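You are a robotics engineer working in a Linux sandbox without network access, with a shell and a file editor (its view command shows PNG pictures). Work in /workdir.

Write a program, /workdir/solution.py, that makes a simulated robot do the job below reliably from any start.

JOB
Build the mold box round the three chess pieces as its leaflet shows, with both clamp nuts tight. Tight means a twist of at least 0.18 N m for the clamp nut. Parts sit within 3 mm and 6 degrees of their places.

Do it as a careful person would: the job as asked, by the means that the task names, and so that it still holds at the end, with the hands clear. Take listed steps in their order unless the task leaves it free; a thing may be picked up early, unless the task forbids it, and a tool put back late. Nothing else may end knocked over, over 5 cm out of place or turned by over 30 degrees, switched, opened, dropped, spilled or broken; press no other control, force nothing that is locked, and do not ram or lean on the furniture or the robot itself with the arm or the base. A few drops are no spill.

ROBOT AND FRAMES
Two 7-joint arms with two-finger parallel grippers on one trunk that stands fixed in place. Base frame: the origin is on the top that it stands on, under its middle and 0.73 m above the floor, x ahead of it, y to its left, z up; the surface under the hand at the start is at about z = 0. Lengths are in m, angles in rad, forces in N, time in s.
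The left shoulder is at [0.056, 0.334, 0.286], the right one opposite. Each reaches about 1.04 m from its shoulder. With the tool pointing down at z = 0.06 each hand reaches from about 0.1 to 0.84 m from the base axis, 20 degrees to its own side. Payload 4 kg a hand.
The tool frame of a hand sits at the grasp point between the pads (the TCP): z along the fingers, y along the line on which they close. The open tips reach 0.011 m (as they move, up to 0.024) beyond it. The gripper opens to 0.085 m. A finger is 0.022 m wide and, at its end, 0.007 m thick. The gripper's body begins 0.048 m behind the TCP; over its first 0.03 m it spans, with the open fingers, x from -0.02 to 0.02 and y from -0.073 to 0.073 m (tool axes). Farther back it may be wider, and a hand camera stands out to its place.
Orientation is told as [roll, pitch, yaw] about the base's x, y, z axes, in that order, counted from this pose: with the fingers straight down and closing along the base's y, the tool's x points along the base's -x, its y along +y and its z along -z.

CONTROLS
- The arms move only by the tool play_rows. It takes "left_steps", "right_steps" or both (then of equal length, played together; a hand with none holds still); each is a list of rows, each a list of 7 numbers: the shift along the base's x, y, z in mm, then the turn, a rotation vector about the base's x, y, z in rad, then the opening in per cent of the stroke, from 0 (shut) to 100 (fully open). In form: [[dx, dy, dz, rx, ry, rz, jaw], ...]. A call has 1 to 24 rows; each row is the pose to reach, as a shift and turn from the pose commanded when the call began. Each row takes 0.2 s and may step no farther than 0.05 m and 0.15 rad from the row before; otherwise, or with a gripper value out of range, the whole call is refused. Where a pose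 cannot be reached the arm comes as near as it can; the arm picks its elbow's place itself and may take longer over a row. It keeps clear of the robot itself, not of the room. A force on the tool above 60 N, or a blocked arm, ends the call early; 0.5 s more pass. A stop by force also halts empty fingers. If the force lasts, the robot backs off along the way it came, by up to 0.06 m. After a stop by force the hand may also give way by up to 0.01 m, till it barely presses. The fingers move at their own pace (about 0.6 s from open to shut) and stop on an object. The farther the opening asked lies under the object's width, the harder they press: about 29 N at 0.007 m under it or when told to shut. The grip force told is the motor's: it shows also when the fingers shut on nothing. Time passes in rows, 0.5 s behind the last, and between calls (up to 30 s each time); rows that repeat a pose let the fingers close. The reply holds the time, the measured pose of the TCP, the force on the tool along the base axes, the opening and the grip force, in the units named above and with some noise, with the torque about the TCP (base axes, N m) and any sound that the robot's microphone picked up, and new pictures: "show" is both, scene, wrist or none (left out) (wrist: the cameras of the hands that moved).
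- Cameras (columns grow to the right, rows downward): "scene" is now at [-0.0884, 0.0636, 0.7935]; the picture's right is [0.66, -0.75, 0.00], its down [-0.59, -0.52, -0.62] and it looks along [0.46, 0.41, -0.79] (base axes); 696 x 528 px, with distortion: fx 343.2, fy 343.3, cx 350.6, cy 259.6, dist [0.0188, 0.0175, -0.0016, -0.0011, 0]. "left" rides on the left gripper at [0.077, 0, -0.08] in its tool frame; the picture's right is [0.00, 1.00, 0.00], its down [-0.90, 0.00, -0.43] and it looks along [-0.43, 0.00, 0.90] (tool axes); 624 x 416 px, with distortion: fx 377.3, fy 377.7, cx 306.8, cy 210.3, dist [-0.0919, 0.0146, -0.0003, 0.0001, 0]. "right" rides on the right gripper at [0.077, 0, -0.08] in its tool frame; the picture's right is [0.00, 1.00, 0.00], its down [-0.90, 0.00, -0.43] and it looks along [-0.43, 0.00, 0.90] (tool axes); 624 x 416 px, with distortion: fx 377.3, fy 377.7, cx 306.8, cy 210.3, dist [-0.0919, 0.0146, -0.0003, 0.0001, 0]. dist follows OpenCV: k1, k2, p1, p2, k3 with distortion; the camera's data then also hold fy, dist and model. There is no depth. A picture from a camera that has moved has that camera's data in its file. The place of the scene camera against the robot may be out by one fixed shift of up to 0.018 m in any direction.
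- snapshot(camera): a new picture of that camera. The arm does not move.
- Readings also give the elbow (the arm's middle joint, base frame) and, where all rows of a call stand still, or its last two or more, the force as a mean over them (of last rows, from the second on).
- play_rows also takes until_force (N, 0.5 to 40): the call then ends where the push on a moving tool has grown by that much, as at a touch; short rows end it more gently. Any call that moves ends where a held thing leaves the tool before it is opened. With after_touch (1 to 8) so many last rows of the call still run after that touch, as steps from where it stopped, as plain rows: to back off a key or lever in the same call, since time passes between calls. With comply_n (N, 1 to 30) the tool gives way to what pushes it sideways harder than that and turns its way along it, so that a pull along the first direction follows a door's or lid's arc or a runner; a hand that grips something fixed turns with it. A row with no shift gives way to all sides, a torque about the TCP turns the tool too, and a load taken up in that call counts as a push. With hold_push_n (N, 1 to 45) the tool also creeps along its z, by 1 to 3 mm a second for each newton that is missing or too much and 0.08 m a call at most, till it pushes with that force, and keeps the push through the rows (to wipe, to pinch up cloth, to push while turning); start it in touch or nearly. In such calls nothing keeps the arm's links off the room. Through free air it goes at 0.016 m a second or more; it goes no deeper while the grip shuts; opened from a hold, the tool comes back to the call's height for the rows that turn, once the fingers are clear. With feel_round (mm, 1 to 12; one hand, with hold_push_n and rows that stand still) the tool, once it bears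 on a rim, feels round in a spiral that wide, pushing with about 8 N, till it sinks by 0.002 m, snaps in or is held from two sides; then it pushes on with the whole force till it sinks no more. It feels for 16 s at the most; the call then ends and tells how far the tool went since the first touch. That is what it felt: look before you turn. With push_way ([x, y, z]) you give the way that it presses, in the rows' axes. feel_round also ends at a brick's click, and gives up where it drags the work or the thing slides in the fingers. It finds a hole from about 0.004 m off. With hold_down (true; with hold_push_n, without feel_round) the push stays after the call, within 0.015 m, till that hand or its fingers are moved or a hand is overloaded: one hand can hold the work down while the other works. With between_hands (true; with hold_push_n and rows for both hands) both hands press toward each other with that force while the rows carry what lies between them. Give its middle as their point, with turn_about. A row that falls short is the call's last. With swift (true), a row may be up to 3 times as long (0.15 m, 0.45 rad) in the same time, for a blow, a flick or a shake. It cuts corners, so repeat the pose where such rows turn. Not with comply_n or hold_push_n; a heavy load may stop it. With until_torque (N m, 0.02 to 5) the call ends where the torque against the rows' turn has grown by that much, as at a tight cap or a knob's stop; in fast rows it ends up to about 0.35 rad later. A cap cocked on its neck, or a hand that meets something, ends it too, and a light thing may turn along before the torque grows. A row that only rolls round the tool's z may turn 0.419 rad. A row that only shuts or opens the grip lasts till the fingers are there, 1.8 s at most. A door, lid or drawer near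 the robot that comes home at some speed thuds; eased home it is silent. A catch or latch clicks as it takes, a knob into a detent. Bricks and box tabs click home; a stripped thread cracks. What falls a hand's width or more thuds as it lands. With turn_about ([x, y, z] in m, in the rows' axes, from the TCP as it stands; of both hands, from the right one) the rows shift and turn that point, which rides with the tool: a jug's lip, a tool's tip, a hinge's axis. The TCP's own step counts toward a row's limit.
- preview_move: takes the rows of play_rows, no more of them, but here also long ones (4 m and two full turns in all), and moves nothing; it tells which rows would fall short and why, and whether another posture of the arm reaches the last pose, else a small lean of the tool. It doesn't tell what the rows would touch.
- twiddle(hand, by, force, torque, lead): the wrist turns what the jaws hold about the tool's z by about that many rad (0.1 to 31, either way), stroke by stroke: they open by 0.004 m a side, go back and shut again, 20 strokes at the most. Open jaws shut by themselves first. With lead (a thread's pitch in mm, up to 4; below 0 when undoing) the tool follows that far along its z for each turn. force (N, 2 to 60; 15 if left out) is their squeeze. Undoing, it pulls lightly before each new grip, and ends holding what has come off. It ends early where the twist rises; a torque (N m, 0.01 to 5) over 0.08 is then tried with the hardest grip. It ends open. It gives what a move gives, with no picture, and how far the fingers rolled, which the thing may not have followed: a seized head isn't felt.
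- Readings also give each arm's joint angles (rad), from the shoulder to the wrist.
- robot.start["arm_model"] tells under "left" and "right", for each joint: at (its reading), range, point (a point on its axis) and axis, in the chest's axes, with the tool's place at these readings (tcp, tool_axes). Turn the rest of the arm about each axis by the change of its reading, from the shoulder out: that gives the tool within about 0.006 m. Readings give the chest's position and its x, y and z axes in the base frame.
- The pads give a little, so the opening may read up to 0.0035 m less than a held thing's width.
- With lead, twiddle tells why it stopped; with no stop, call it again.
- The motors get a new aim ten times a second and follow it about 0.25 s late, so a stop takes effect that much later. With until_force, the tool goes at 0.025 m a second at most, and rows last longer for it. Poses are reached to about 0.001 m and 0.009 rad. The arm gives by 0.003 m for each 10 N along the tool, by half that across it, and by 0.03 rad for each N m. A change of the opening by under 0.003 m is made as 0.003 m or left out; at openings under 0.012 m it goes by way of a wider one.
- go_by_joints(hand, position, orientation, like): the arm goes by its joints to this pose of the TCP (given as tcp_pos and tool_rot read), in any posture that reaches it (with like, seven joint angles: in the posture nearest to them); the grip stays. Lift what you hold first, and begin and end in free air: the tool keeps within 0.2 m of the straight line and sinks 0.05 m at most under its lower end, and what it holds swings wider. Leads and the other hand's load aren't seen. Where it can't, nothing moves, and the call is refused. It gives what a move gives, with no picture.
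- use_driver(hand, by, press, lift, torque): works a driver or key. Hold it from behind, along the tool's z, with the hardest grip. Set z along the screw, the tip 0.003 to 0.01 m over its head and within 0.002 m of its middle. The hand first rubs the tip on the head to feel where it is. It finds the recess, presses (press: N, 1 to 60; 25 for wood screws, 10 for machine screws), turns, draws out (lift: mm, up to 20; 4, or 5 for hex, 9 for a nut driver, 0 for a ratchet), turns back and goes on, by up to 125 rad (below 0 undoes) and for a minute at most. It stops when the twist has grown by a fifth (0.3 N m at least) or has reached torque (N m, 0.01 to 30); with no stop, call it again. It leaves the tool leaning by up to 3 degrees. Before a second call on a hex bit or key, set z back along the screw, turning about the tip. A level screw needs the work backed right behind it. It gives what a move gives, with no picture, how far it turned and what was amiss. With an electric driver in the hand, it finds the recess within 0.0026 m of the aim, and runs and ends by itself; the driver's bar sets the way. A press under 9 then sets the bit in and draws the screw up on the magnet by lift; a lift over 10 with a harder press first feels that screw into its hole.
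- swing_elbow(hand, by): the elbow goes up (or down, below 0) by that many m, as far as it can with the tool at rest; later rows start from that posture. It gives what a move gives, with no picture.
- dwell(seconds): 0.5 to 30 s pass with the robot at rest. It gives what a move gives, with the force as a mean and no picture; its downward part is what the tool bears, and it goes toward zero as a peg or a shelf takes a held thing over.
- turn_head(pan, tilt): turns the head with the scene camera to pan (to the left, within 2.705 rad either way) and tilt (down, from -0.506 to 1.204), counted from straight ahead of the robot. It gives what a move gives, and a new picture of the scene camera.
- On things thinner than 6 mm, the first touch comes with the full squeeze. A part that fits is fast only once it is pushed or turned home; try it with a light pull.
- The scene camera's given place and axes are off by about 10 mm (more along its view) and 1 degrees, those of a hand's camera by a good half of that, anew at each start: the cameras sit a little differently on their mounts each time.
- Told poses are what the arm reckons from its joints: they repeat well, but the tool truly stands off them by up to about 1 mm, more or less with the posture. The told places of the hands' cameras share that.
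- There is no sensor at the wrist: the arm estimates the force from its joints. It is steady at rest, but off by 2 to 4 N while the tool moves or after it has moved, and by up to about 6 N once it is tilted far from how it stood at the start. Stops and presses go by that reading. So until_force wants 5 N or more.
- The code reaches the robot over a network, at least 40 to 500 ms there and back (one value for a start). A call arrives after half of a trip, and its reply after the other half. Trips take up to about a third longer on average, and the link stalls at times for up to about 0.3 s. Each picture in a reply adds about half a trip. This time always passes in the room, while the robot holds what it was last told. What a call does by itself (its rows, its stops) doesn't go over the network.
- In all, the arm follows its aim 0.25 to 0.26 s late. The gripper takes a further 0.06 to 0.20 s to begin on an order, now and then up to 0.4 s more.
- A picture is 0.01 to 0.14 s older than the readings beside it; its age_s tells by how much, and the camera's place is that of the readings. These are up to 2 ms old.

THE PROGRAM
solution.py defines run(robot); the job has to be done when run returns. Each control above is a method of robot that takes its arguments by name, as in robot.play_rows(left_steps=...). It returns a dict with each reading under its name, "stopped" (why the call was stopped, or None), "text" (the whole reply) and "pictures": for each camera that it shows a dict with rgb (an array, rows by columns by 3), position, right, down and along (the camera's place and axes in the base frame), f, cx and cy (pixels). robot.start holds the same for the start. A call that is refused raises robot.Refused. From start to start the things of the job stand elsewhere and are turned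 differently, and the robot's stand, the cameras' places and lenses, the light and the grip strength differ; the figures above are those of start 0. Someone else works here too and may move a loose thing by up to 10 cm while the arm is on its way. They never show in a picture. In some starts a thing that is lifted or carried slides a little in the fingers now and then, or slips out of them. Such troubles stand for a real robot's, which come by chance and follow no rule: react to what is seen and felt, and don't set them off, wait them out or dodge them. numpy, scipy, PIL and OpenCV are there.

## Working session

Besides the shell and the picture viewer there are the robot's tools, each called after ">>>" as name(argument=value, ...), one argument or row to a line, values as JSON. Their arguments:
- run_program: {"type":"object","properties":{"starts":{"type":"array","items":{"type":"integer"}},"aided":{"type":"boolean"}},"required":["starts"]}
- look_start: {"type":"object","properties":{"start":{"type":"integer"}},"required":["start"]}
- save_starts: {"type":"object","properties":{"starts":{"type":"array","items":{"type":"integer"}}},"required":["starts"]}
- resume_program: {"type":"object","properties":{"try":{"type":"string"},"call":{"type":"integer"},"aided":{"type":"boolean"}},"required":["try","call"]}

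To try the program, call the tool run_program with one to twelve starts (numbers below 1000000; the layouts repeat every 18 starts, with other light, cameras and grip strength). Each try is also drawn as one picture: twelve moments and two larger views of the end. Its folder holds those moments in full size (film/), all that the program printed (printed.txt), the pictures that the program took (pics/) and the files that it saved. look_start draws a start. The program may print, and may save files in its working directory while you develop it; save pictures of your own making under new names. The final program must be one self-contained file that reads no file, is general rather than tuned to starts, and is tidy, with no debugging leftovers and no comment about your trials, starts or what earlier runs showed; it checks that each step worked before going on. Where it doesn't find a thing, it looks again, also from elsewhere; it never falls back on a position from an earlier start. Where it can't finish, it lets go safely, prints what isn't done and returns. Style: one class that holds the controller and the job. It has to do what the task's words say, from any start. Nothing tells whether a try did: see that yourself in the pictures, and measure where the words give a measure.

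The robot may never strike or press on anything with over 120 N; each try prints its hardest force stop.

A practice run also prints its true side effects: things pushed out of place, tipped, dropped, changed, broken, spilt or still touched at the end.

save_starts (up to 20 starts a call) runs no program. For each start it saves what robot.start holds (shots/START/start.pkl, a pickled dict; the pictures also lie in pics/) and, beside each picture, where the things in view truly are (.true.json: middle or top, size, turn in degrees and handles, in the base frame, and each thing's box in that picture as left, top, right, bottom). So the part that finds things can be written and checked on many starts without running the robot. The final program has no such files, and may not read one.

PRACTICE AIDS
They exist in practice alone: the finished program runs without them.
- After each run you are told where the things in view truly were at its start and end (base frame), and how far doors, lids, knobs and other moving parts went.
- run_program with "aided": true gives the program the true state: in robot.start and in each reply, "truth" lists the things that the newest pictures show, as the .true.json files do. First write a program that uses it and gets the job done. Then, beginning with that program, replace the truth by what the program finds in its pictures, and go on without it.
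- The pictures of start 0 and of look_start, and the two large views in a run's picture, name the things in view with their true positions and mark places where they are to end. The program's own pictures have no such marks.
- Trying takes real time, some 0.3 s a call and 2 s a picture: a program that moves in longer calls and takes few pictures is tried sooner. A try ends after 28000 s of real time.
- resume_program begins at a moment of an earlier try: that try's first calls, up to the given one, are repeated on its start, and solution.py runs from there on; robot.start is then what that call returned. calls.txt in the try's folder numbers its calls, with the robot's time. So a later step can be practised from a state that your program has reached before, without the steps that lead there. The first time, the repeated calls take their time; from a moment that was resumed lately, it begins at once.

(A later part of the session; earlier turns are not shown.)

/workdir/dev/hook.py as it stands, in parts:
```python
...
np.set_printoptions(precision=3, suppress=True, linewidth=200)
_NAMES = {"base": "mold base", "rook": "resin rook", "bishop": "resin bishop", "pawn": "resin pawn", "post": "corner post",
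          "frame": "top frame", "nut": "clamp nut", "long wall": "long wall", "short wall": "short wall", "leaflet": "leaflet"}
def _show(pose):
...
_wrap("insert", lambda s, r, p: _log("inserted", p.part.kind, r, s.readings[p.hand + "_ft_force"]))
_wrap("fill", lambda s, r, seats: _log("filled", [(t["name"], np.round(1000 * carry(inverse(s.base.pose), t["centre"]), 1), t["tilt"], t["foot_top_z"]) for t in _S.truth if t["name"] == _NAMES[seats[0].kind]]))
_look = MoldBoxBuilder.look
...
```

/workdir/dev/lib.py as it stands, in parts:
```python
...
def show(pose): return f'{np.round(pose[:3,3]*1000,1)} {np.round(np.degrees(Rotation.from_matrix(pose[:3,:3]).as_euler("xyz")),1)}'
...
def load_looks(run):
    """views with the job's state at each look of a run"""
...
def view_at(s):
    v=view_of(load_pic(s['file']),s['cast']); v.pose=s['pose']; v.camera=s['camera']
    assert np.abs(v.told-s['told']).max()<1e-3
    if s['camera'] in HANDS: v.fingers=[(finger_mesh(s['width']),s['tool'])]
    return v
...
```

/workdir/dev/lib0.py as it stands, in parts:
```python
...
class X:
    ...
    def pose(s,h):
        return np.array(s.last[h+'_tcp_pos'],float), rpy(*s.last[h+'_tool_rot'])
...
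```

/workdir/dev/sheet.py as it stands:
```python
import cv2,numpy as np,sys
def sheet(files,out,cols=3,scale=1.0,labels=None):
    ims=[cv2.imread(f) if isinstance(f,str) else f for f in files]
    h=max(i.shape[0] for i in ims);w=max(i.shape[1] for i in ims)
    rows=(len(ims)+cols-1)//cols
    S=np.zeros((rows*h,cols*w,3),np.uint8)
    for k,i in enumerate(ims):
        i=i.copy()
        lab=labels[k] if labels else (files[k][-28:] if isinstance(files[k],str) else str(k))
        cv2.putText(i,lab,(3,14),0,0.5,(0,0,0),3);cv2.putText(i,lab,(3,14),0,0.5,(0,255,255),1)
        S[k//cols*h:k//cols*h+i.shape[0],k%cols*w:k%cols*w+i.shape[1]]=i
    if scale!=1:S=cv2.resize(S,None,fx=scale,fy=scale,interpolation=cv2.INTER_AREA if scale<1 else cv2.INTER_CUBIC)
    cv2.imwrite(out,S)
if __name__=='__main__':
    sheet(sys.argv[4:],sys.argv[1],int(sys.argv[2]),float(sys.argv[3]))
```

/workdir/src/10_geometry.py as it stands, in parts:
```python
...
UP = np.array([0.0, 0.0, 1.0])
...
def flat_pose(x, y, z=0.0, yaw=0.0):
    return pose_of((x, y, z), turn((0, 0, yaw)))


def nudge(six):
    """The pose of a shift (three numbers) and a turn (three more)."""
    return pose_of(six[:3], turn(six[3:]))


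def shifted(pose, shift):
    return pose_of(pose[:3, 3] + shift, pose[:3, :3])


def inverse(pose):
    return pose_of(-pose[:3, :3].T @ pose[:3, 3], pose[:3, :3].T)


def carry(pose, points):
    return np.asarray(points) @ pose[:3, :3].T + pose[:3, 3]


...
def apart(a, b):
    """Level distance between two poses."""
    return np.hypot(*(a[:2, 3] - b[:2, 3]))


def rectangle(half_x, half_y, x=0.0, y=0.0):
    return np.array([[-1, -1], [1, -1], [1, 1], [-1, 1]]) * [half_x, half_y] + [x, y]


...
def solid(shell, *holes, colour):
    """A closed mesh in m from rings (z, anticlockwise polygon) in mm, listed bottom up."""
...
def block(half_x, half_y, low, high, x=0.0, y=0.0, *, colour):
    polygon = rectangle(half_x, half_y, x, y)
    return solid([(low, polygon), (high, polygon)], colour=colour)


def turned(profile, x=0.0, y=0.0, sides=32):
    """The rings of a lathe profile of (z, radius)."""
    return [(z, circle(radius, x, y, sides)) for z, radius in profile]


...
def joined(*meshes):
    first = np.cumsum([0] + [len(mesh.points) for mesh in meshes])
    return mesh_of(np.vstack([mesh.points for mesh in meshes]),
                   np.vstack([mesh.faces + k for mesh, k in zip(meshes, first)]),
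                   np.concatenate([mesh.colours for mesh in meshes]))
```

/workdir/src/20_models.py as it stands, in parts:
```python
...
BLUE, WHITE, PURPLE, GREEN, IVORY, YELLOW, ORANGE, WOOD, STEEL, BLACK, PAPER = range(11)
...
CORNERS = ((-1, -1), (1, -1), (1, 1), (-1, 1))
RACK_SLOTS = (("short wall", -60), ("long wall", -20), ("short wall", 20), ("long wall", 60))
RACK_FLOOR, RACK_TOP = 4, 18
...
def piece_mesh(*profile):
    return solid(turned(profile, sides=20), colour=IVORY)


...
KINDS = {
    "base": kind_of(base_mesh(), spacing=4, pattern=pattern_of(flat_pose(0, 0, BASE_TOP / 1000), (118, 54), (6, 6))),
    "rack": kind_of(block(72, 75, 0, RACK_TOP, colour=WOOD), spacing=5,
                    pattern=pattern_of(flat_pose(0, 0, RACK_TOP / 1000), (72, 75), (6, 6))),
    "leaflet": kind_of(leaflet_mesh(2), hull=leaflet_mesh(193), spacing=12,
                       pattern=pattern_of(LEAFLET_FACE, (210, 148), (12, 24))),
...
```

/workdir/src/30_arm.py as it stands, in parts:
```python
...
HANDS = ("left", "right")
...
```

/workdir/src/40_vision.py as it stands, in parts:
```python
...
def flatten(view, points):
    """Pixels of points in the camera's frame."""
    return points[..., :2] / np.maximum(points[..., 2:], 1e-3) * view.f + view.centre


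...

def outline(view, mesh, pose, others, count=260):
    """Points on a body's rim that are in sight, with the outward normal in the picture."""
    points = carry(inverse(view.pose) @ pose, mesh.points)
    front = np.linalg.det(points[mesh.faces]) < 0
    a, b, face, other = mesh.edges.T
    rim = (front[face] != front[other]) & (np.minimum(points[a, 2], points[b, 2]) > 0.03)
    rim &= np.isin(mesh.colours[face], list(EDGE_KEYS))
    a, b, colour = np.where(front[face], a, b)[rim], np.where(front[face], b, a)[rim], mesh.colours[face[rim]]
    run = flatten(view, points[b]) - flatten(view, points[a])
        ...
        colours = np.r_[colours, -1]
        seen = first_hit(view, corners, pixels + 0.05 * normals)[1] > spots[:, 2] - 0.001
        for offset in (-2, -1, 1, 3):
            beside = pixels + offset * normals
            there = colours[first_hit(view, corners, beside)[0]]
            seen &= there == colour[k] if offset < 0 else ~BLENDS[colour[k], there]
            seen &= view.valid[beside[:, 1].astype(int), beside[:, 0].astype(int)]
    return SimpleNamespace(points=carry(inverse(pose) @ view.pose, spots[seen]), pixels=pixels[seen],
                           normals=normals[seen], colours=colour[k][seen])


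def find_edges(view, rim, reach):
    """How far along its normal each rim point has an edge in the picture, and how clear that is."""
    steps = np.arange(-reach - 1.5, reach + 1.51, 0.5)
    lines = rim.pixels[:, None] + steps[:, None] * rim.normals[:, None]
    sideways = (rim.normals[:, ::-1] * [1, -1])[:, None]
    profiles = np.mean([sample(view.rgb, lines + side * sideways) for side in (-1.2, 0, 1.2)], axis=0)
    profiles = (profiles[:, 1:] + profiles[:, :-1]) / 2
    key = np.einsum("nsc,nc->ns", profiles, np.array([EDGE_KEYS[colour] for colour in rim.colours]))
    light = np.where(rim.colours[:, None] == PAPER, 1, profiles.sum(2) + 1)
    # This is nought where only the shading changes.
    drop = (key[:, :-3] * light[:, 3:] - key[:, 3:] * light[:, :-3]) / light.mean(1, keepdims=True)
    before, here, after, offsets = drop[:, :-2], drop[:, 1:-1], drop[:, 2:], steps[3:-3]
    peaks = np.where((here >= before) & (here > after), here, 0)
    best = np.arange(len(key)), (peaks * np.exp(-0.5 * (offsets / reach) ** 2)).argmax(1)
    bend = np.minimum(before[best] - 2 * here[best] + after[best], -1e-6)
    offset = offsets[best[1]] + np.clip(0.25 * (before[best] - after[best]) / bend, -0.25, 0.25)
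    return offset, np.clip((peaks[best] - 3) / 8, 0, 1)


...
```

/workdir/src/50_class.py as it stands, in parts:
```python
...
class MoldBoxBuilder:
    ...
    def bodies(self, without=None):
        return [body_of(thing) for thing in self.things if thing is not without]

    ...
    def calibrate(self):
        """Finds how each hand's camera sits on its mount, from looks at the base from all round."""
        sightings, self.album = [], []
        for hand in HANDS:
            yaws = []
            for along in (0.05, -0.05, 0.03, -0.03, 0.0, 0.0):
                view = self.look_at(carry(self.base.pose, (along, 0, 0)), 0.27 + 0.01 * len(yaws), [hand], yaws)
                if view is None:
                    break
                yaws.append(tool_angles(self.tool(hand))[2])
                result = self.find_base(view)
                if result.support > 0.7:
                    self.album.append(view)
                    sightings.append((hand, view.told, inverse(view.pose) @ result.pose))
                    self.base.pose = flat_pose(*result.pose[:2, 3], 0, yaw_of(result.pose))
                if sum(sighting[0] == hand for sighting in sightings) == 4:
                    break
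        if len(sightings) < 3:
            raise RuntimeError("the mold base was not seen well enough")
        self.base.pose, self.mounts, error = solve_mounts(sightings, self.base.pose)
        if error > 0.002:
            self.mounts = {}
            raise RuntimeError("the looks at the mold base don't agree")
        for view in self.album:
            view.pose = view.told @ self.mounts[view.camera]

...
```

```bash
cd /workdir; sed -i 's/^BASE_TOP, POCKET_FLOOR, SOCKET_FLOOR, WALL_TOP, FRAME_TOP, STUD_TOP = .*/BASE_TOP, POCKET_FLOOR, SOCKET_FLOOR, WALL_TOP, FRAME_TOP, STUD_TOP = 16, 11, 8, 78, 86, 97/' src/20_models.py
cat > dev/ba.py <<'E'
"""bundle adjustment of shapes, mounts and per-view errors on a run"""
from lib import *
import inspect, scipy.sparse as sp
src=open('/workdir/src/40_vision.py').read()
o=src[src.index('def outline('):src.index('def find_edges(')].replace('def outline(','def outline2(').replace('colours=colour[k][seen])','colours=colour[k][seen],a=a[k][seen],b=b[k][seen])')
exec(o)
def P(**k): return k
SH={
 'base':P(hx=118,hy=54,top=16,sx=68,sy=36,sh=10.25,sc=0.85,sd=2,p0=-39,p1=2,p2=39,r0=18.4,r1=15.9,r2=13.4,pc=0.85,pd=2),
 'post':P(h=9.9,ht=8.6,zt=68.7,zc=66.3,hb=9.3,zb=1.5),
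 'long wall':P(hx=62.5,hy=2.5,top=62,cx=1,cy=0.8,cz=1.5,cxb=1,czb=1.5),
 'short wall':P(hx=30.5,hy=2.5,top=62,cx=1,cy=0.8,cz=1.5,cxb=1,czb=1.5),
 'frame':P(hx=116,hy=48,wx=63.8,wy=32,b=1.2,bz=1.5,br=3.35,bx=102,bb=1.2),
 'rack':P(hx=72,hy=75,top=18),
 'nut':P(r=13,top=14,rh=4),
}
PROF={'rook':[(0, 18), (7, 18), (8, 17), (12, 10.8), (36, 9.5), (36.2, 13.4),(44, 13.4), (47, 12)],
'bishop':[(0, 15.5), (7, 15.5), (8, 14.5), (12, 9.6), (33.2, 4.8), (33.4, 8.9),(35, 8.9), (35.2, 4.5), (40.6, 8.4), (43.6, 8.4), (55, 1.8)],
'pawn':[(0, 13), (7, 13), (8, 12), (12, 8.4), (27.2, 4.4), (27.4, 8.9), (29, 8.9),(29.2, 4), (31.8, 6.6), (34.7, 7.8), (38.1, 7.8), (41, 6.6), (43.2, 4.2),(44.4, 1.4)]}
def make(kind,q):
    q=SimpleNamespace(**q)
    if kind=='base':
        holes,floors=[],[]
        for a,b in CORNERS:
            at=(a*q.sx,b*q.sy)
            holes.append([(z,rectangle(h,h,*at)) for z,h in ((0,q.sh),(q.top-q.sd,q.sh),(q.top,q.sh+q.sc))]); floors.append(block(q.sh,q.sh,1,8,*at,colour=WHITE))
        for x,r in ((q.p0,q.r0),(q.p1,q.r1),(q.p2,q.r2)):
            holes.append(turned([(0,r),(q.top-q.pd,r),(q.top,r+q.pc)],x)); floors.append(solid(turned([(1,r),(11,r)],x),colour=WHITE))
        studs=[solid(turned([(q.top,3.3),(97,3.3)],x,sides=8),colour=STEEL) for x in (-102,102)]
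        return joined(solid([(z,rectangle(q.hx,q.hy)) for z in (0,q.top)],*holes,colour=BLUE),*floors,*studs)
    if kind=='post':
        def section(h,g): return np.array([(-h, -h), (h, -h), (h, -g), (5, -g), (5, g), (h, g),(h, h), (g, h), (g, 5), (-g, 5), (-g, h), (-h, h)], float)
        return solid([(0,section(q.hb,3)),(q.zb,section(q.h,3)),(q.zc,section(q.h,3)),(q.zt,section(q.ht,4.2))],colour=PURPLE)
    if 'wall' in kind:
        rings=((0,q.hx-q.cxb,q.hy-q.cy),(q.czb,q.hx,q.hy),(q.top-q.cz,q.hx,q.hy),(q.top,q.hx-q.cx,q.hy-q.cy))
        return solid([(z,rectangle(x,y)) for z,x,y in rings],colour=ORANGE)
    if kind=='frame':
        bev=lambda b:((0,b),(q.bz,0),(8-q.bz,0),(8,b))
        return solid([(z,rectangle(q.hx,q.hy)) for z in (0,8)],[(z,rectangle(q.wx+m,q.wy+m)) for z,m in bev(q.b)],*[turned([(z,q.br+m) for z,m in bev(q.bb)],x,sides=12) for x in (-q.bx,q.bx)],colour=GREEN)
    if kind=='rack': return block(q.hx,q.hy,0,q.top,colour=WOOD)
    if kind=='nut': return solid(turned([(0,q.r),(q.top,q.r)],sides=24),turned([(0,q.rh),(1.5,3),(q.top-1.5,3),(q.top,q.rh)],sides=12),colour=YELLOW)
    n=len(PROF[kind]); v=vars(q)
    return piece_mesh(*[(v[f'z{i}'],v[f'r{i}']) for i in range(n)])
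for k,p in PROF.items():
    SH[k]={}
    for i,(z,r) in enumerate(p): SH[k][f'z{i}']=z; SH[k][f'r{i}']=r
NAMES={"mold base":"base","resin rook":"rook","resin bishop":"bishop","resin pawn":"pawn","corner post":"post","top frame":"frame","clamp nut":"nut","long wall":"long wall","short wall":"short wall"}
L=[s for s in load_looks('006_start7') if s['camera']!='scene' and s['n']<300]
# objects: key -> dict(kind,pose0,prior)
OBJ={}; OBS=[]
base0=flat_pose(0.378,0.015,0,np.radians(-100.4))
rack0=flat_pose(0.375,0.265,0,0)
first={}
for s in L:
    for t in s['truth']:
        if t['name'] in NAMES and t['foot_top_z'][0] in (0,0.004,0.012) and t['name']!='mold base':
            first[(NAMES[t['name']],*t['centre'][:2])]=t
for s in L:
    v=view_at(s); s['view']=v; obs=[]
    if s['n']<=252: key='base'
    else: key=('base',s['n'])
    OBJ.setdefault(key,dict(kind='base',pose=base0,prior=[.4,.4,.01,.001,.001,.3]))
    obs.append(key)
    OBJ.setdefault('rack',dict(kind='rack',pose=rack0,prior=[.05,.05,.01,.001,.001,.05])); obs.append('rack')
    here={(NAMES.get(t['name']),*t['centre'][:2]) for t in s['truth']}
    for k,t in first.items():
        if k in here:
            OBJ.setdefault(k,dict(kind=k[0],pose=flat_pose(k[1],k[2],t['foot_top_z'][0],np.radians(t['yaw'])),prior=[.3,.3,.01,.001,.001,.4])); obs.append(k)
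    seated=[t for t in s['things'] if t['pose'][2,3]>0.005 and apart(t['pose'],base0)<0.1]
    s['extra']=[(KINDS[t['kind']].mesh,shifted(t['pose'],UP*0.002)) for t in seated]+[(KINDS['leaflet'].mesh,flat_pose(0.4965,-0.001,0,np.radians(-88)))]
    if s['load']:
        k=('load',s['n']); g=s['load']['grip']
        t=[t for t in s['truth'] if NAMES.get(t['name'])==s['load']['kind']]
        t=max(t,key=lambda t:t['centre'][2])
        p=s['tool']@g; p[2,3]=t['centre'][2]-t['size'][2]/2
        OBJ[k]=dict(kind=s['load']['kind'],pose=p,prior=[1.5,1.5,.35,.7,.7,1]); obs.append(k)
    s['obs']=obs
idx={};x0=[];sig=[]
def add(name,vals,sg):
    idx[name]=np.arange(len(x0),len(x0)+len(vals)); x0.extend(vals); sig.extend(sg)
D=np.pi/180
add('left',[.0063,-.0028,.0106,.3*D,0,-.1*D],[.01]*3+[.02]*3); add('right',[-.0019,.0044,-.0095,-.4*D,.4*D,.2*D],[.01]*3+[.02]*3)
add('grow',[0],[0.3])
for k,s in enumerate(L): add(('v',k),[0]*6,[.0006]*3+[.08*D]*3)
for k,o in OBJ.items(): add(('o',k),[0]*6,np.array(o['prior'])*([.001]*3+[D]*3))
FIX={'base':dict(hx=.05,hy=.05,top=.02),'long wall':dict(hx=.25,hy=.1,top=.2),'short wall':dict(hx=.25,hy=.1,top=.2),'frame':dict(hx=.1,hy=.1)}
for k,q in SH.items(): add(('s',k),list(q.values()),[FIX.get(k,{}).get(n,0.02 if n=='z0' else 0.7) for n in q])
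x0=np.array(x0,float); sig=np.array(sig,float); x=x0.copy()
def cam(x,k): return L[k]['view'].told@nudge(x[idx[L[k]['camera']]])@nudge(x[idx['v',k]])
def opose(x,key): return OBJ[key]['pose']@nudge(x[idx['o',key]])
for it,reach in enumerate((8,5,3,2.5,2.5,2.5)):
    M={k:make(k,dict(zip(q,x[idx['s',k]]))) for k,q in SH.items()}
    dM={k:np.array([(make(k,dict(zip(q,x[idx['s',k]]+0.01*np.eye(len(q))[i]))).points-M[k].points)/0.01 for i in range(len(q))]) for k,q in SH.items()}
    H=np.diag(1/sig**2); g=-(x-x0)/sig**2; stats={}
    for k,s in enumerate(L):
        v=s['view']; v.pose=cam(x,k); bodies={key:(M[OBJ[key]['kind']],opose(x,key)) for key in s['obs']}
        for key,(m,p) in bodies.items():
            kind=OBJ[key]['kind']
            if np.linalg.norm(p[:3,3]-v.pose[:3,3])>0.42: continue
            rim=outline2(v,m,p,[b for q,b in bodies.items() if q!=key]+s['extra'],count=500)
            if len(rim.pixels)<10: continue
            off,w=find_edges(v,rim,reach); meas=rim.pixels+off[:,None]*rim.normals
            cols=np.r_[idx[s['camera']],idx['v',k],idx['o',key],idx['s',kind],idx['grow']]
            def res(xx):
                pts=m.points+np.tensordot(xx[idx['s',kind]]-x[idx['s',kind]],dM[kind],1)
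                T=inverse(cam(xx,k))@opose(xx,key)
                A,B=flatten(v,carry(T,pts[rim.a])),flatten(v,carry(T,pts[rim.b])); r=B-A; n=np.c_[-r[:,1],r[:,0]]/np.hypot(*r.T)[:,None]
                return ((meas-A)*n).sum(1)-xx[idx['grow']]*(rim.colours!=WHITE)
            r0=res(x); J=[]
            for c in cols:
                xx=x.copy(); e=sig[c]*1e-2; xx[c]+=e; J.append((res(xx)-r0)/e)
            J=np.array(J).T; W=w/(1+(r0/max(.5,reach/4))**2)**2/0.3**2*min(1,100/len(r0))
            H[np.ix_(cols,cols)]+=(J.T*W)@J; g[cols]-=(J.T*W)@r0
            stats.setdefault(kind,[]).append(np.minimum(abs(r0),2)[w>.2])
    step=np.linalg.solve(H,g)
    if it<2:
        free=np.ones(len(x),bool)
        for k in SH: free[idx['s',k]]=False
        step=np.zeros(len(x)); step[free]=np.linalg.solve(H[np.ix_(free,free)],g[free])
    x=x+step
    print(it,{k:(len(np.concatenate(v)),round(np.concatenate(v).mean(),2)) for k,v in stats.items()},flush=True)
sd=np.sqrt(np.diag(np.linalg.inv(H)))
for h in HANDS: print(h,show(nudge(x[idx[h]])))
print('grow',x[idx['grow']])
for k,q in SH.items(): print(k,' '.join(f'{n}={a:.2f}({e:.2f})' for n,a,e in zip(q,x[idx['s',k]],sd[idx['s',k]])))
for k,s in enumerate(L): print(s['n'],s['camera'],'view shift in base axes',np.round(s['view'].told[:3,:3]@x[idx['v',k]][:3]*1000,1),np.round(x[idx['v',k]][3:]/D,2), ('grip '+show(inverse(s['tool'])@opose(x,('load',s['n'])))+' was '+show(s['load']['grip'])) if s['load'] else '')
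pickle.dump(dict(mounts={h:nudge(x[idx[h]]) for h in HANDS}),open('ba.pkl','wb'))
E
cd dev; time python ba.py
```

```text
0 {'base': (25452, np.float64(0.9)), 'rack': (6518, np.float64(1.26)), 'long wall': (4184, np.float64(1.27)), 'short wall': (2174, np.float64(1.11)), 'frame': (26913, np.float64(0.86)), 'nut': (1189, np.float64(1.26)), 'pawn': (1045, np.float64(0.89)), 'rook': (871, np.float64(1.21)), 'post': (7335, np.float64(0.88)), 'bishop': (307, np.float64(1.35))}
1 {'base': (25378, np.float64(0.42)), 'rack': (6508, np.float64(0.94)), 'long wall': (4174, np.float64(0.62)), 'short wall': (2156, np.float64(0.57)), 'frame': (26513, np.float64(0.49)), 'nut': (1130, np.float64(1.01)), 'pawn': (1036, np.float64(0.55)), 'rook': (860, np.float64(0.88)), 'post': (7381, np.float64(0.35)), 'bishop': (313, np.float64(0.53))}
2 {'base': (25328, np.float64(0.37)), 'rack': (6506, np.float64(0.83)), 'long wall': (4096, np.float64(0.37)), 'short wall': (2122, np.float64(0.4)), 'frame': (26595, np.float64(0.43)), 'nut': (1101, np.float64(0.93)), 'pawn': (1031, np.float64(0.49)), 'rook': (819, np.float64(0.7)), 'post': (7404, np.float64(0.31)), 'bishop': (306, np.float64(0.45))}
3 {'base': (25101, np.float64(0.33)), 'rack': (6513, np.float64(0.68)), 'long wall': (4103, np.float64(0.3)), 'short wall': (2099, np.float64(0.29)), 'frame': (26981, np.float64(0.4)), 'nut': (1087, np.float64(0.82)), 'pawn': (1026, np.float64(0.43)), 'rook': (802, np.float64(0.56)), 'post': (7475, np.float64(0.28)), 'bishop': (306, np.float64(0.3))}
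4 {'base': (25042, np.float64(0.33)), 'rack': (6517, np.float64(0.62)), 'long wall': (4103, np.float64(0.29)), 'short wall': (2110, np.float64(0.27)), 'frame': (26927, np.float64(0.39)), 'nut': (1097, np.float64(0.78)), 'pawn': (1023, np.float64(0.4)), 'rook': (808, np.float64(0.53)), 'post': (7472, np.float64(0.26)), 'bishop': (305, np.float64(0.28))}
5 {'base': (25030, np.float64(0.32)), 'rack': (6521, np.float64(0.56)), 'long wall': (4090, np.float64(0.28)), 'short wall': (2100, np.float64(0.26)), 'frame': (27001, np.float64(0.39)), 'nut': (1095, np.float64(0.76)), 'pawn': (1022, np.float64(0.39)), 'rook': (816, np.float64(0.53)), 'post': (7462, np.float64(0.26)), 'bishop': (303, np.float64(0.28))}
left [ 6.1 -2.8 11. ] [ 0.3  0.  -0.3]
right [-2.1  4.  -9.7] [-0.4  0.4  0.1]
grow [-0.1708]
base hx=117.96(0.02) hy=53.98(0.01) top=15.93(0.02) sx=67.98(0.02) sy=36.01(0.01) sh=10.24(0.01) sc=0.76(0.03) sd=1.90(0.09) p0=-39.04(0.02) p1=1.93(0.02) p2=38.86(0.02) r0=18.32(0.02) r1=15.85(0.01) r2=13.34(0.01) pc=0.79(0.05) pd=1.21(0.06)
post h=9.98(0.01) ht=8.68(0.02) zt=69.09(0.04) zc=66.53(0.05) hb=9.02(0.03) zb=1.64(0.04)
long wall hx=62.43(0.02) hy=2.57(0.01) top=62.30(0.09) cx=2.61(0.09) cy=2.15(0.09) cz=4.00(0.11) cxb=1.00(0.70) czb=1.72(0.64)
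short wall hx=30.49(0.01) hy=2.54(0.01) top=61.78(0.17) cx=2.18(0.16) cy=1.80(0.11) cz=3.60(0.18) cxb=1.00(0.70) czb=2.45(0.45)
frame hx=116.03(0.03) hy=47.86(0.01) wx=63.77(0.02) wy=31.77(0.02) b=1.51(0.04) bz=1.55(0.03) br=3.78(0.14) bx=101.23(0.18) bb=1.36(0.27)
rack hx=71.96(0.02) hy=75.63(0.03) top=15.86(0.05)
nut r=12.72(0.02) top=13.16(0.05) rh=4.00(0.70)
rook z0=0.01(0.02) r0=18.03(0.03) z1=6.11(0.15) r1=18.41(0.03) z2=8.03(0.56) r2=17.02(0.43) z3=12.00(0.70) r3=10.83(0.36) z4=35.99(0.70) r4=9.33(0.37) z5=36.90(0.20) r5=13.56(0.07) z6=43.92(0.19) r6=13.77(0.06) z7=46.43(0.25) r7=11.99(0.24)
bishop z0=-0.00(0.02) r0=15.54(0.04) z1=8.07(0.29) r1=15.69(0.04) z2=8.00(0.70) r2=14.50(0.70) z3=12.00(0.70) r3=9.60(0.70) z4=33.20(0.70) r4=4.80(0.70) z5=33.40(0.70) r5=8.90(0.70) z6=35.08(0.69) r6=9.39(0.25) z7=35.20(0.70) r7=4.50(0.70) z8=40.51(0.68) r8=8.78(0.12) z9=42.84(0.30) r9=8.48(0.10) z10=55.47(0.32) r10=1.55(0.14)
pawn z0=0.02(0.02) r0=12.93(0.03) z1=6.61(0.12) r1=13.52(0.03) z2=8.21(0.50) r2=12.40(0.41) z3=11.91(0.69) r3=7.91(0.29) z4=27.31(0.69) r4=5.04(0.41) z5=26.58(0.21) r5=8.94(0.08) z6=27.86(0.23) r6=9.11(0.06) z7=29.20(0.70) r7=4.00(0.70) z8=31.80(0.69) r8=6.61(0.58) z9=34.79(0.42) r9=7.88(0.06) z10=37.82(0.15) r10=7.88(0.04) z11=41.54(0.10) r11=6.21(0.07) z12=43.20(0.70) r12=4.20(0.70) z13=44.40(0.70) r13=1.40(0.70)
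13 left view shift in base axes [ 0.3 -0.2 -0.1] [0.1  0.09 0.03] 
17 left view shift in base axes [ 0.5  0.5 -0.9] [-0.36  0.05 -0.01] 
19 left view shift in base axes [ 0.6  1.1 -0.7] [-0.02  0.29  0.03] 
22 left view shift in base axes [ 0.2 -0.6 -0.3] [ 0.04 -0.17 -0.06] 
29 right view shift in base axes [ 0.8  0.1 -0.4] [ 0.08 -0.08 -0.03] 
32 right view shift in base axes [-0.3  0.1  0.1] [-0.05 -0.12  0.  ] 
35 right view shift in base axes [ 0.7  1.  -0.6] [-0.06  0.12  0.04] 
39 right view shift in base axes [ 1.2  0.2 -0.2] [0.05 0.09 0.04] 
41 right view shift in base axes [-0.   0.4 -0.6] [-0.13  0.01  0.04] 
44 right view shift in base axes [-1.1  0.6 -0.3] [ 0.07 -0.03 -0.01] 
46 right view shift in base axes [-0.7  1.4 -0.3] [-0.01  0.12  0.12] 
48 right view shift in base axes [ 0.   0.3 -0.2] [-0.    0.02  0.05] 
51 right view shift in base axes [0. 0. 0.] [0. 0. 0.] 
54 right view shift in base axes [0. 0. 0.] [0. 0. 0.] 
56 right view shift in base axes [0. 0. 0.] [0. 0. 0.] 
58 right view shift in base axes [0. 0. 0.] [0. 0. 0.] 
60 right view shift in base axes [0. 0. 0.] [0. 0. 0.] 
62 right view shift in base axes [0. 0. 0.] [0. 0. 0.] 
64 right view shift in base axes [0. 0. 0.] [0. 0. 0.] 
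70 left view shift in base axes [0. 0. 0.] [0. 0. 0.] 
73 left view shift in base axes [0. 0. 0.] [0. 0. 0.] 
76 left view shift in base axes [0. 0. 0.] [0. 0. 0.] 
78 left view shift in base axes [0. 0. 0.] [0. 0. 0.] 
83 right view shift in base axes [0. 0. 0.] [0. 0. 0.] 
90 left view shift in base axes [-0.6 -0.4 -0.1] [-0.01 -0.07 -0.09] 
97 left view shift in base axes [0.1 0.1 0.2] [ 0.12 -0.01 -0.03] grip [-0.1 -0.1 55. ] [-180.     0.5 -119.6] was [-0.5 -0.1 54.8] [ 179.7   -0.  -119.9]
99 left view shift in base axes [-0.2  0.4  0.6] [ 0.09 -0.1  -0.01] grip [-1.3 -0.1 53.8] [ 177.    -1.4 -119.6] was [-1.7  0.  58.7] [ 179.2   -0.8 -119.8]
104 left view shift in base axes [-0.3  0.2  0.2] [ 0.08 -0.09 -0.07] 
111 right view shift in base axes [ 1.   0.8 -0. ] [-0.02 -0.07 -0.08] 
119 right view shift in base axes [ 0.5  0.6 -0.5] [-0.04 -0.14 -0.06] grip [ 1.7  0.3 50.9] [-179.5   -0.4   75.9] was [ 0.2 -0.  50.3] [-179.9   -0.1   75.2]
121 right view shift in base axes [-0.4  0.4  0.1] [ 0.06  0.01 -0.  ] grip [ 1.3 -0.2 50.8] [179.7  -0.5  76.4] was [-0.1  0.4 52.3] [179.9  -0.4  75.4]
126 right view shift in base axes [ 0.4  0.4 -0.3] [ 0.   -0.16 -0.12] 
129 right view shift in base axes [0.1 0.5 0.4] [-0.01  0.01  0.01] 
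136 right view shift in base axes [0.2 0.4 0.1] [ 0.06 -0.09 -0.03] grip [ 1.3 -0.  45. ] [179.3   0.1 135. ] was [ 0.4  0.2 44.8] [179.9  -0.1 135.3]
138 right view shift in base axes [-0.3  0.4  0.4] [-0.    0.08  0.01] grip [ 0.9  0.3 45.3] [-179.9   -0.   134.4] was [-0.4  0.  46.5] [178.9   0.7 135.3]
143 right view shift in base axes [0.1 0.4 0.2] [0.03 0.03 0.02] 
145 right view shift in base axes [0.4 0.8 0.3] [-0.06 -0.03 -0.04] 
153 right view shift in base axes [0.5 0.3 0.3] [0.06 0.03 0.02] grip [ 0.6  0.2 68.7] [179.8   0.4 179.5] was [-0.7  0.2 69.6] [-180.    -0.  -179.9]
155 right view shift in base axes [ 0.1 -0.3  0.2] [-0.02  0.14  0.01] grip [ 0.6 -0.4 68.6] [179.7   0.8 179.5] was [ 0.2 -0.3 69.3] [179.7   0.8 179.9]
160 right view shift in base axes [ 0.1 -0.   0.2] [-0.    0.06 -0.  ] 
168 left view shift in base axes [-0.9 -0.1 -0.2] [ 0.11  0.01 -0.02] 
175 left view shift in base axes [-0.1 -0.2  0.3] [-0.03 -0.07 -0.04] grip [ 0.   0.3 68.7] [-179.3    0.4  -89.3] was [-0.1  0.1 69.8] [-179.8    0.1  -89.9]
177 left view shift in base axes [ 0.3 -0.3  0.2] [-0.09 -0.05  0.02] grip [ 0.3 -0.1 68.8] [-179.4    0.2  -89.2] was [-0.2  0.3 69.5] [-179.     0.3  -89.4]
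182 left view shift in base axes [-0.1 -0.4  0.2] [-0.07 -0.09 -0.01] 
186 left view shift in base axes [ 0.4  0.4 -0.3] [ 0.22 -0.09 -0.06] 
193 left view shift in base axes [-0.5  0.4 -0. ] [0.02 0.07 0.03] grip [ 1.   0.2 68.5] [-179.6   -0.1 -179.1] was [ 0.4  0.5 68.9] [-179.8   -0.1 -180. ]
195 left view shift in base axes [-0.  -0.2  0.3] [ 0.01  0.02 -0.03] grip [ 1.   0.8 68.4] [-179.8    0.2 -179.8] was [ 0.5  0.3 69.9] [-179.6   -0.1 -179.2]
200 left view shift in base axes [-0.3  0.   0.4] [0.   0.04 0.03] 
203 left view shift in base axes [ 0.4 -0.8 -0.7] [-0.21 -0.01  0.03] 
210 left view shift in base axes [ 0.2 -0.2  0.2] [ 0.11  0.08 -0.06] grip [ 0.2 -0.6 69.2] [-179.3   -0.4    0. ] was [-0.4 -0.8 70.1] [-179.6   -0.2    0.1]
212 left view shift in base axes [-0.3  0.2  0.5] [ 0.11 -0.07 -0.01] grip [ 0.3 -0.6 69. ] [-179.1   -0.4    0.5] was [ 0.  -0.4 68.7] [-179.3    0.4    0.2]
217 left view shift in base axes [-0.   0.2  0.7] [ 0.13  0.   -0.04] 
220 left view shift in base axes [-0.3 -0.  -0.8] [-0.14  0.01  0.06] 
227 left view shift in base axes [0.  0.5 0.2] [-0.01  0.07 -0.  ] grip [-1.3  0.5 71.3] [179.4  -0.1  -0. ] was [-0.3  0.7 72.3] [179.8  -0.    0.1]
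229 left view shift in base axes [-0.   0.4  0.5] [ 0.01  0.07 -0.05] grip [-1.9  0.2 72.4] [179.5  -0.4   0.8] was [-3.2  0.5 75.3] [179.7  -1.   -0. ]
234 left view shift in base axes [-0.4  0.1  1. ] [ 0.18  0.04 -0.12] 
236 left view shift in base axes [ 0.2 -0.4 -0.3] [-0.11 -0.09  0.02] 
243 left view shift in base axes [-0.2 -0.3  0.1] [-0.02 -0.02  0.03] grip [-1.2  0.9 71.7] [179.4   0.2  -0.1] was [ 0.   0.7 72.4] [179.7   0.4  -0.2]
245 left view shift in base axes [-0.4 -0.3  0.3] [0.02 0.01 0.04] grip [-1.7  0.6 72.4] [179.5  -0.2   0.9] was [-2.9  0.3 75. ] [179.7  -0.7  -0.1]
250 left view shift in base axes [-0.9 -0.3  1. ] [0.22 0.02 0.05] 
252 left view shift in base axes [ 0.2  0.  -1.1] [-0.16 -0.04  0.05] 
259 left view shift in base axes [ 0.2 -0.4 -0.8] [-0.08  0.09  0.05] grip [-0.1  0.4 68.8] [-179.3   -1.5   -0.3] was [ 0.  -0.1 69.2] [-180.    -0.2   -0.3]
261 left view shift in base axes [-0.4 -1.  -1.1] [-0.16  0.05  0.13] grip [-0.8  0.2 68.7] [-179.1   -2.5   -0. ] was [-1.6 -0.2 76.4] [-179.4   -1.7   -0. ]
266 left view shift in base axes [-0.6 -0.6 -0.5] [-0.11 -0.03  0.07] 
268 left view shift in base axes [1.  0.1 1.2] [-0.01 -0.04  0.04] 
275 left view shift in base axes [-0.  -0.4  0. ] [0.02 0.04 0.01] grip [-1.2 -0.1 68.8] [-179.8    0.3   -0.1] was [-0.1 -0.3 68.9] [-179.7    0.3    0.1]
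277 left view shift in base axes [0.  0.2 0.2] [ 0.08  0.02 -0.01] grip [-1.5 -0.1 69.1] [-178.8   -1.6   -0.2] was [-2.7  0.  71.2] [-178.9   -1.4   -0.3]
282 left view shift in base axes [0.3 0.  0.4] [0.12 0.01 0.02] 
284 left view shift in base axes [ 0.1 -0.4 -0.4] [-0.11  0.   -0.08] 
291 left view shift in base axes [ 0.6 -0.1 -0.3] [-0.01 -0.03  0.01] grip [  0.  -40.3  19.8] [179.9  -0.1 179.8] was [ -0.3 -40.4  21.6] [179.9  -0.  179.8]
293 left view shift in base axes [ 0.3 -0.1  0.2] [ 0.02 -0.02  0.01] grip [  0.3 -40.3  19.8] [179.7   0.8 179.8] was [ -0.6 -39.8  21.3] [179.9   0.1 180. ]
298 left view shift in base axes [ 0.5 -0.4 -0.3] [-0.07 -0.    0.02] 
real	0m38.256s
user	1m4.123s
sys	0m5.992s
```

```bash
cd /workdir/dev; python - <<'E'
from lib import *
P='../runs/006_start7/pics/'
ims=[cv2.imread(P+f) for f in ('259_left.png','267_left.png','301_left.png','115_left.png','124_left.png','327_left.png')]
sheet(ims,'../v/a.png',2,1.3)
E
```

```text
(no output)
```

View /workdir/v/a.png

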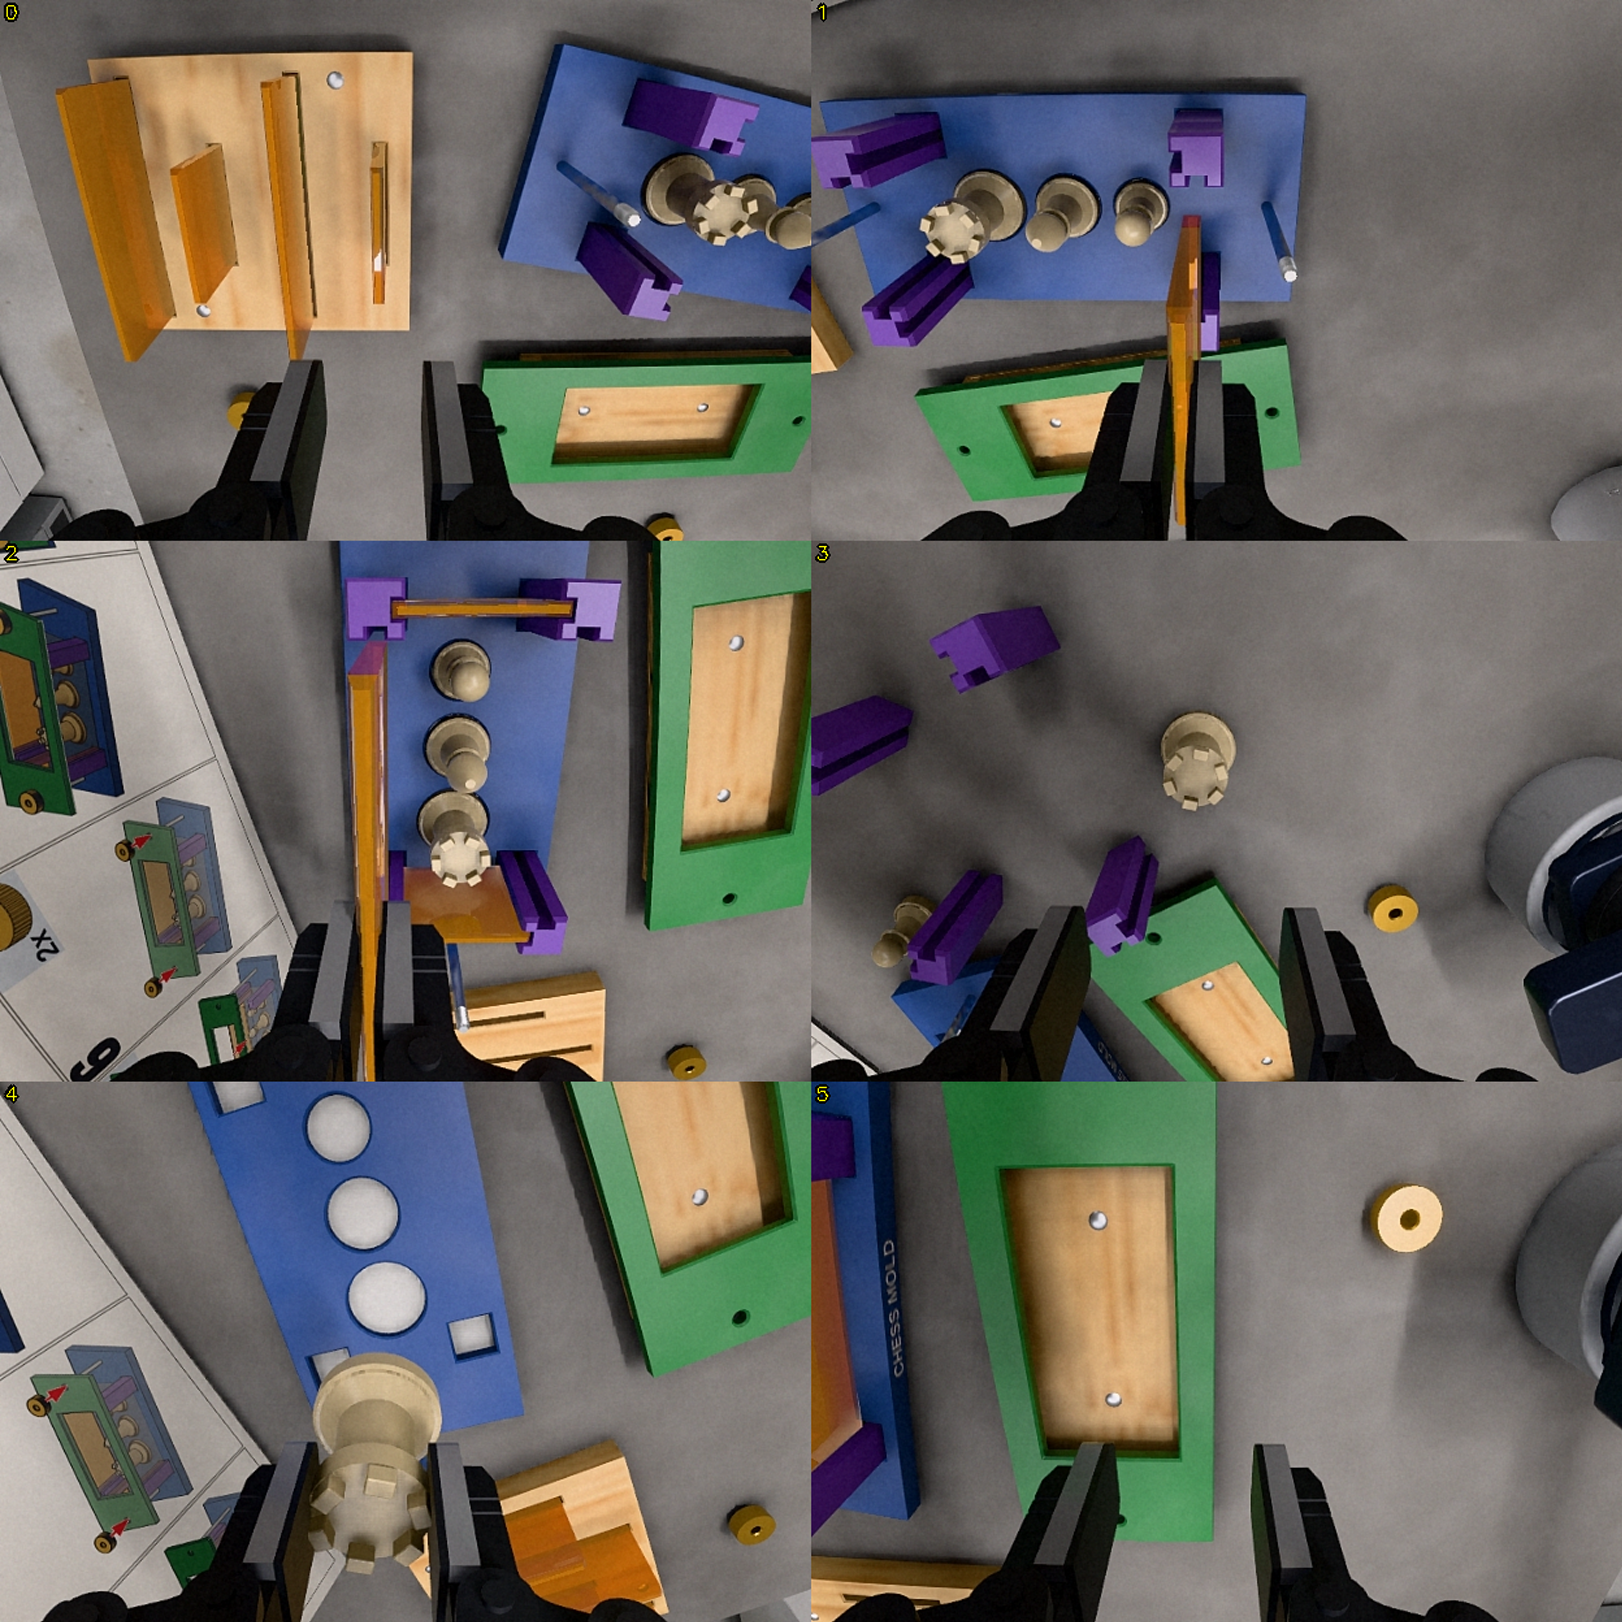

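```bash
cd /workdir/dev; python - <<'E'
from lib import *
P='../runs/006_start7/pics/'
def crop(f,x,y,s,size=520):
    im=cv2.imread(P+f); k=size/(2*s)
    return cv2.warpAffine(im,np.array([[k,0,size/2-x*k],[0,k,size/2-y*k]]),(size,size),flags=cv2.INTER_CUBIC)
ims=[crop('259_left.png',75,90,45),crop('259_left.png',290,170,70),crop('259_left.png',215,80,35),crop('267_left.png',285,220,70),crop('301_left.png',285,110,50),crop('327_left.png',457,105,40),crop('115_left.png',447,282,30),crop('124_left.png',578,341,30),crop('267_left.png',365,195,40)]
sheet(ims,'../v/a.png',3,1)
E
```

```text
(no output)
```

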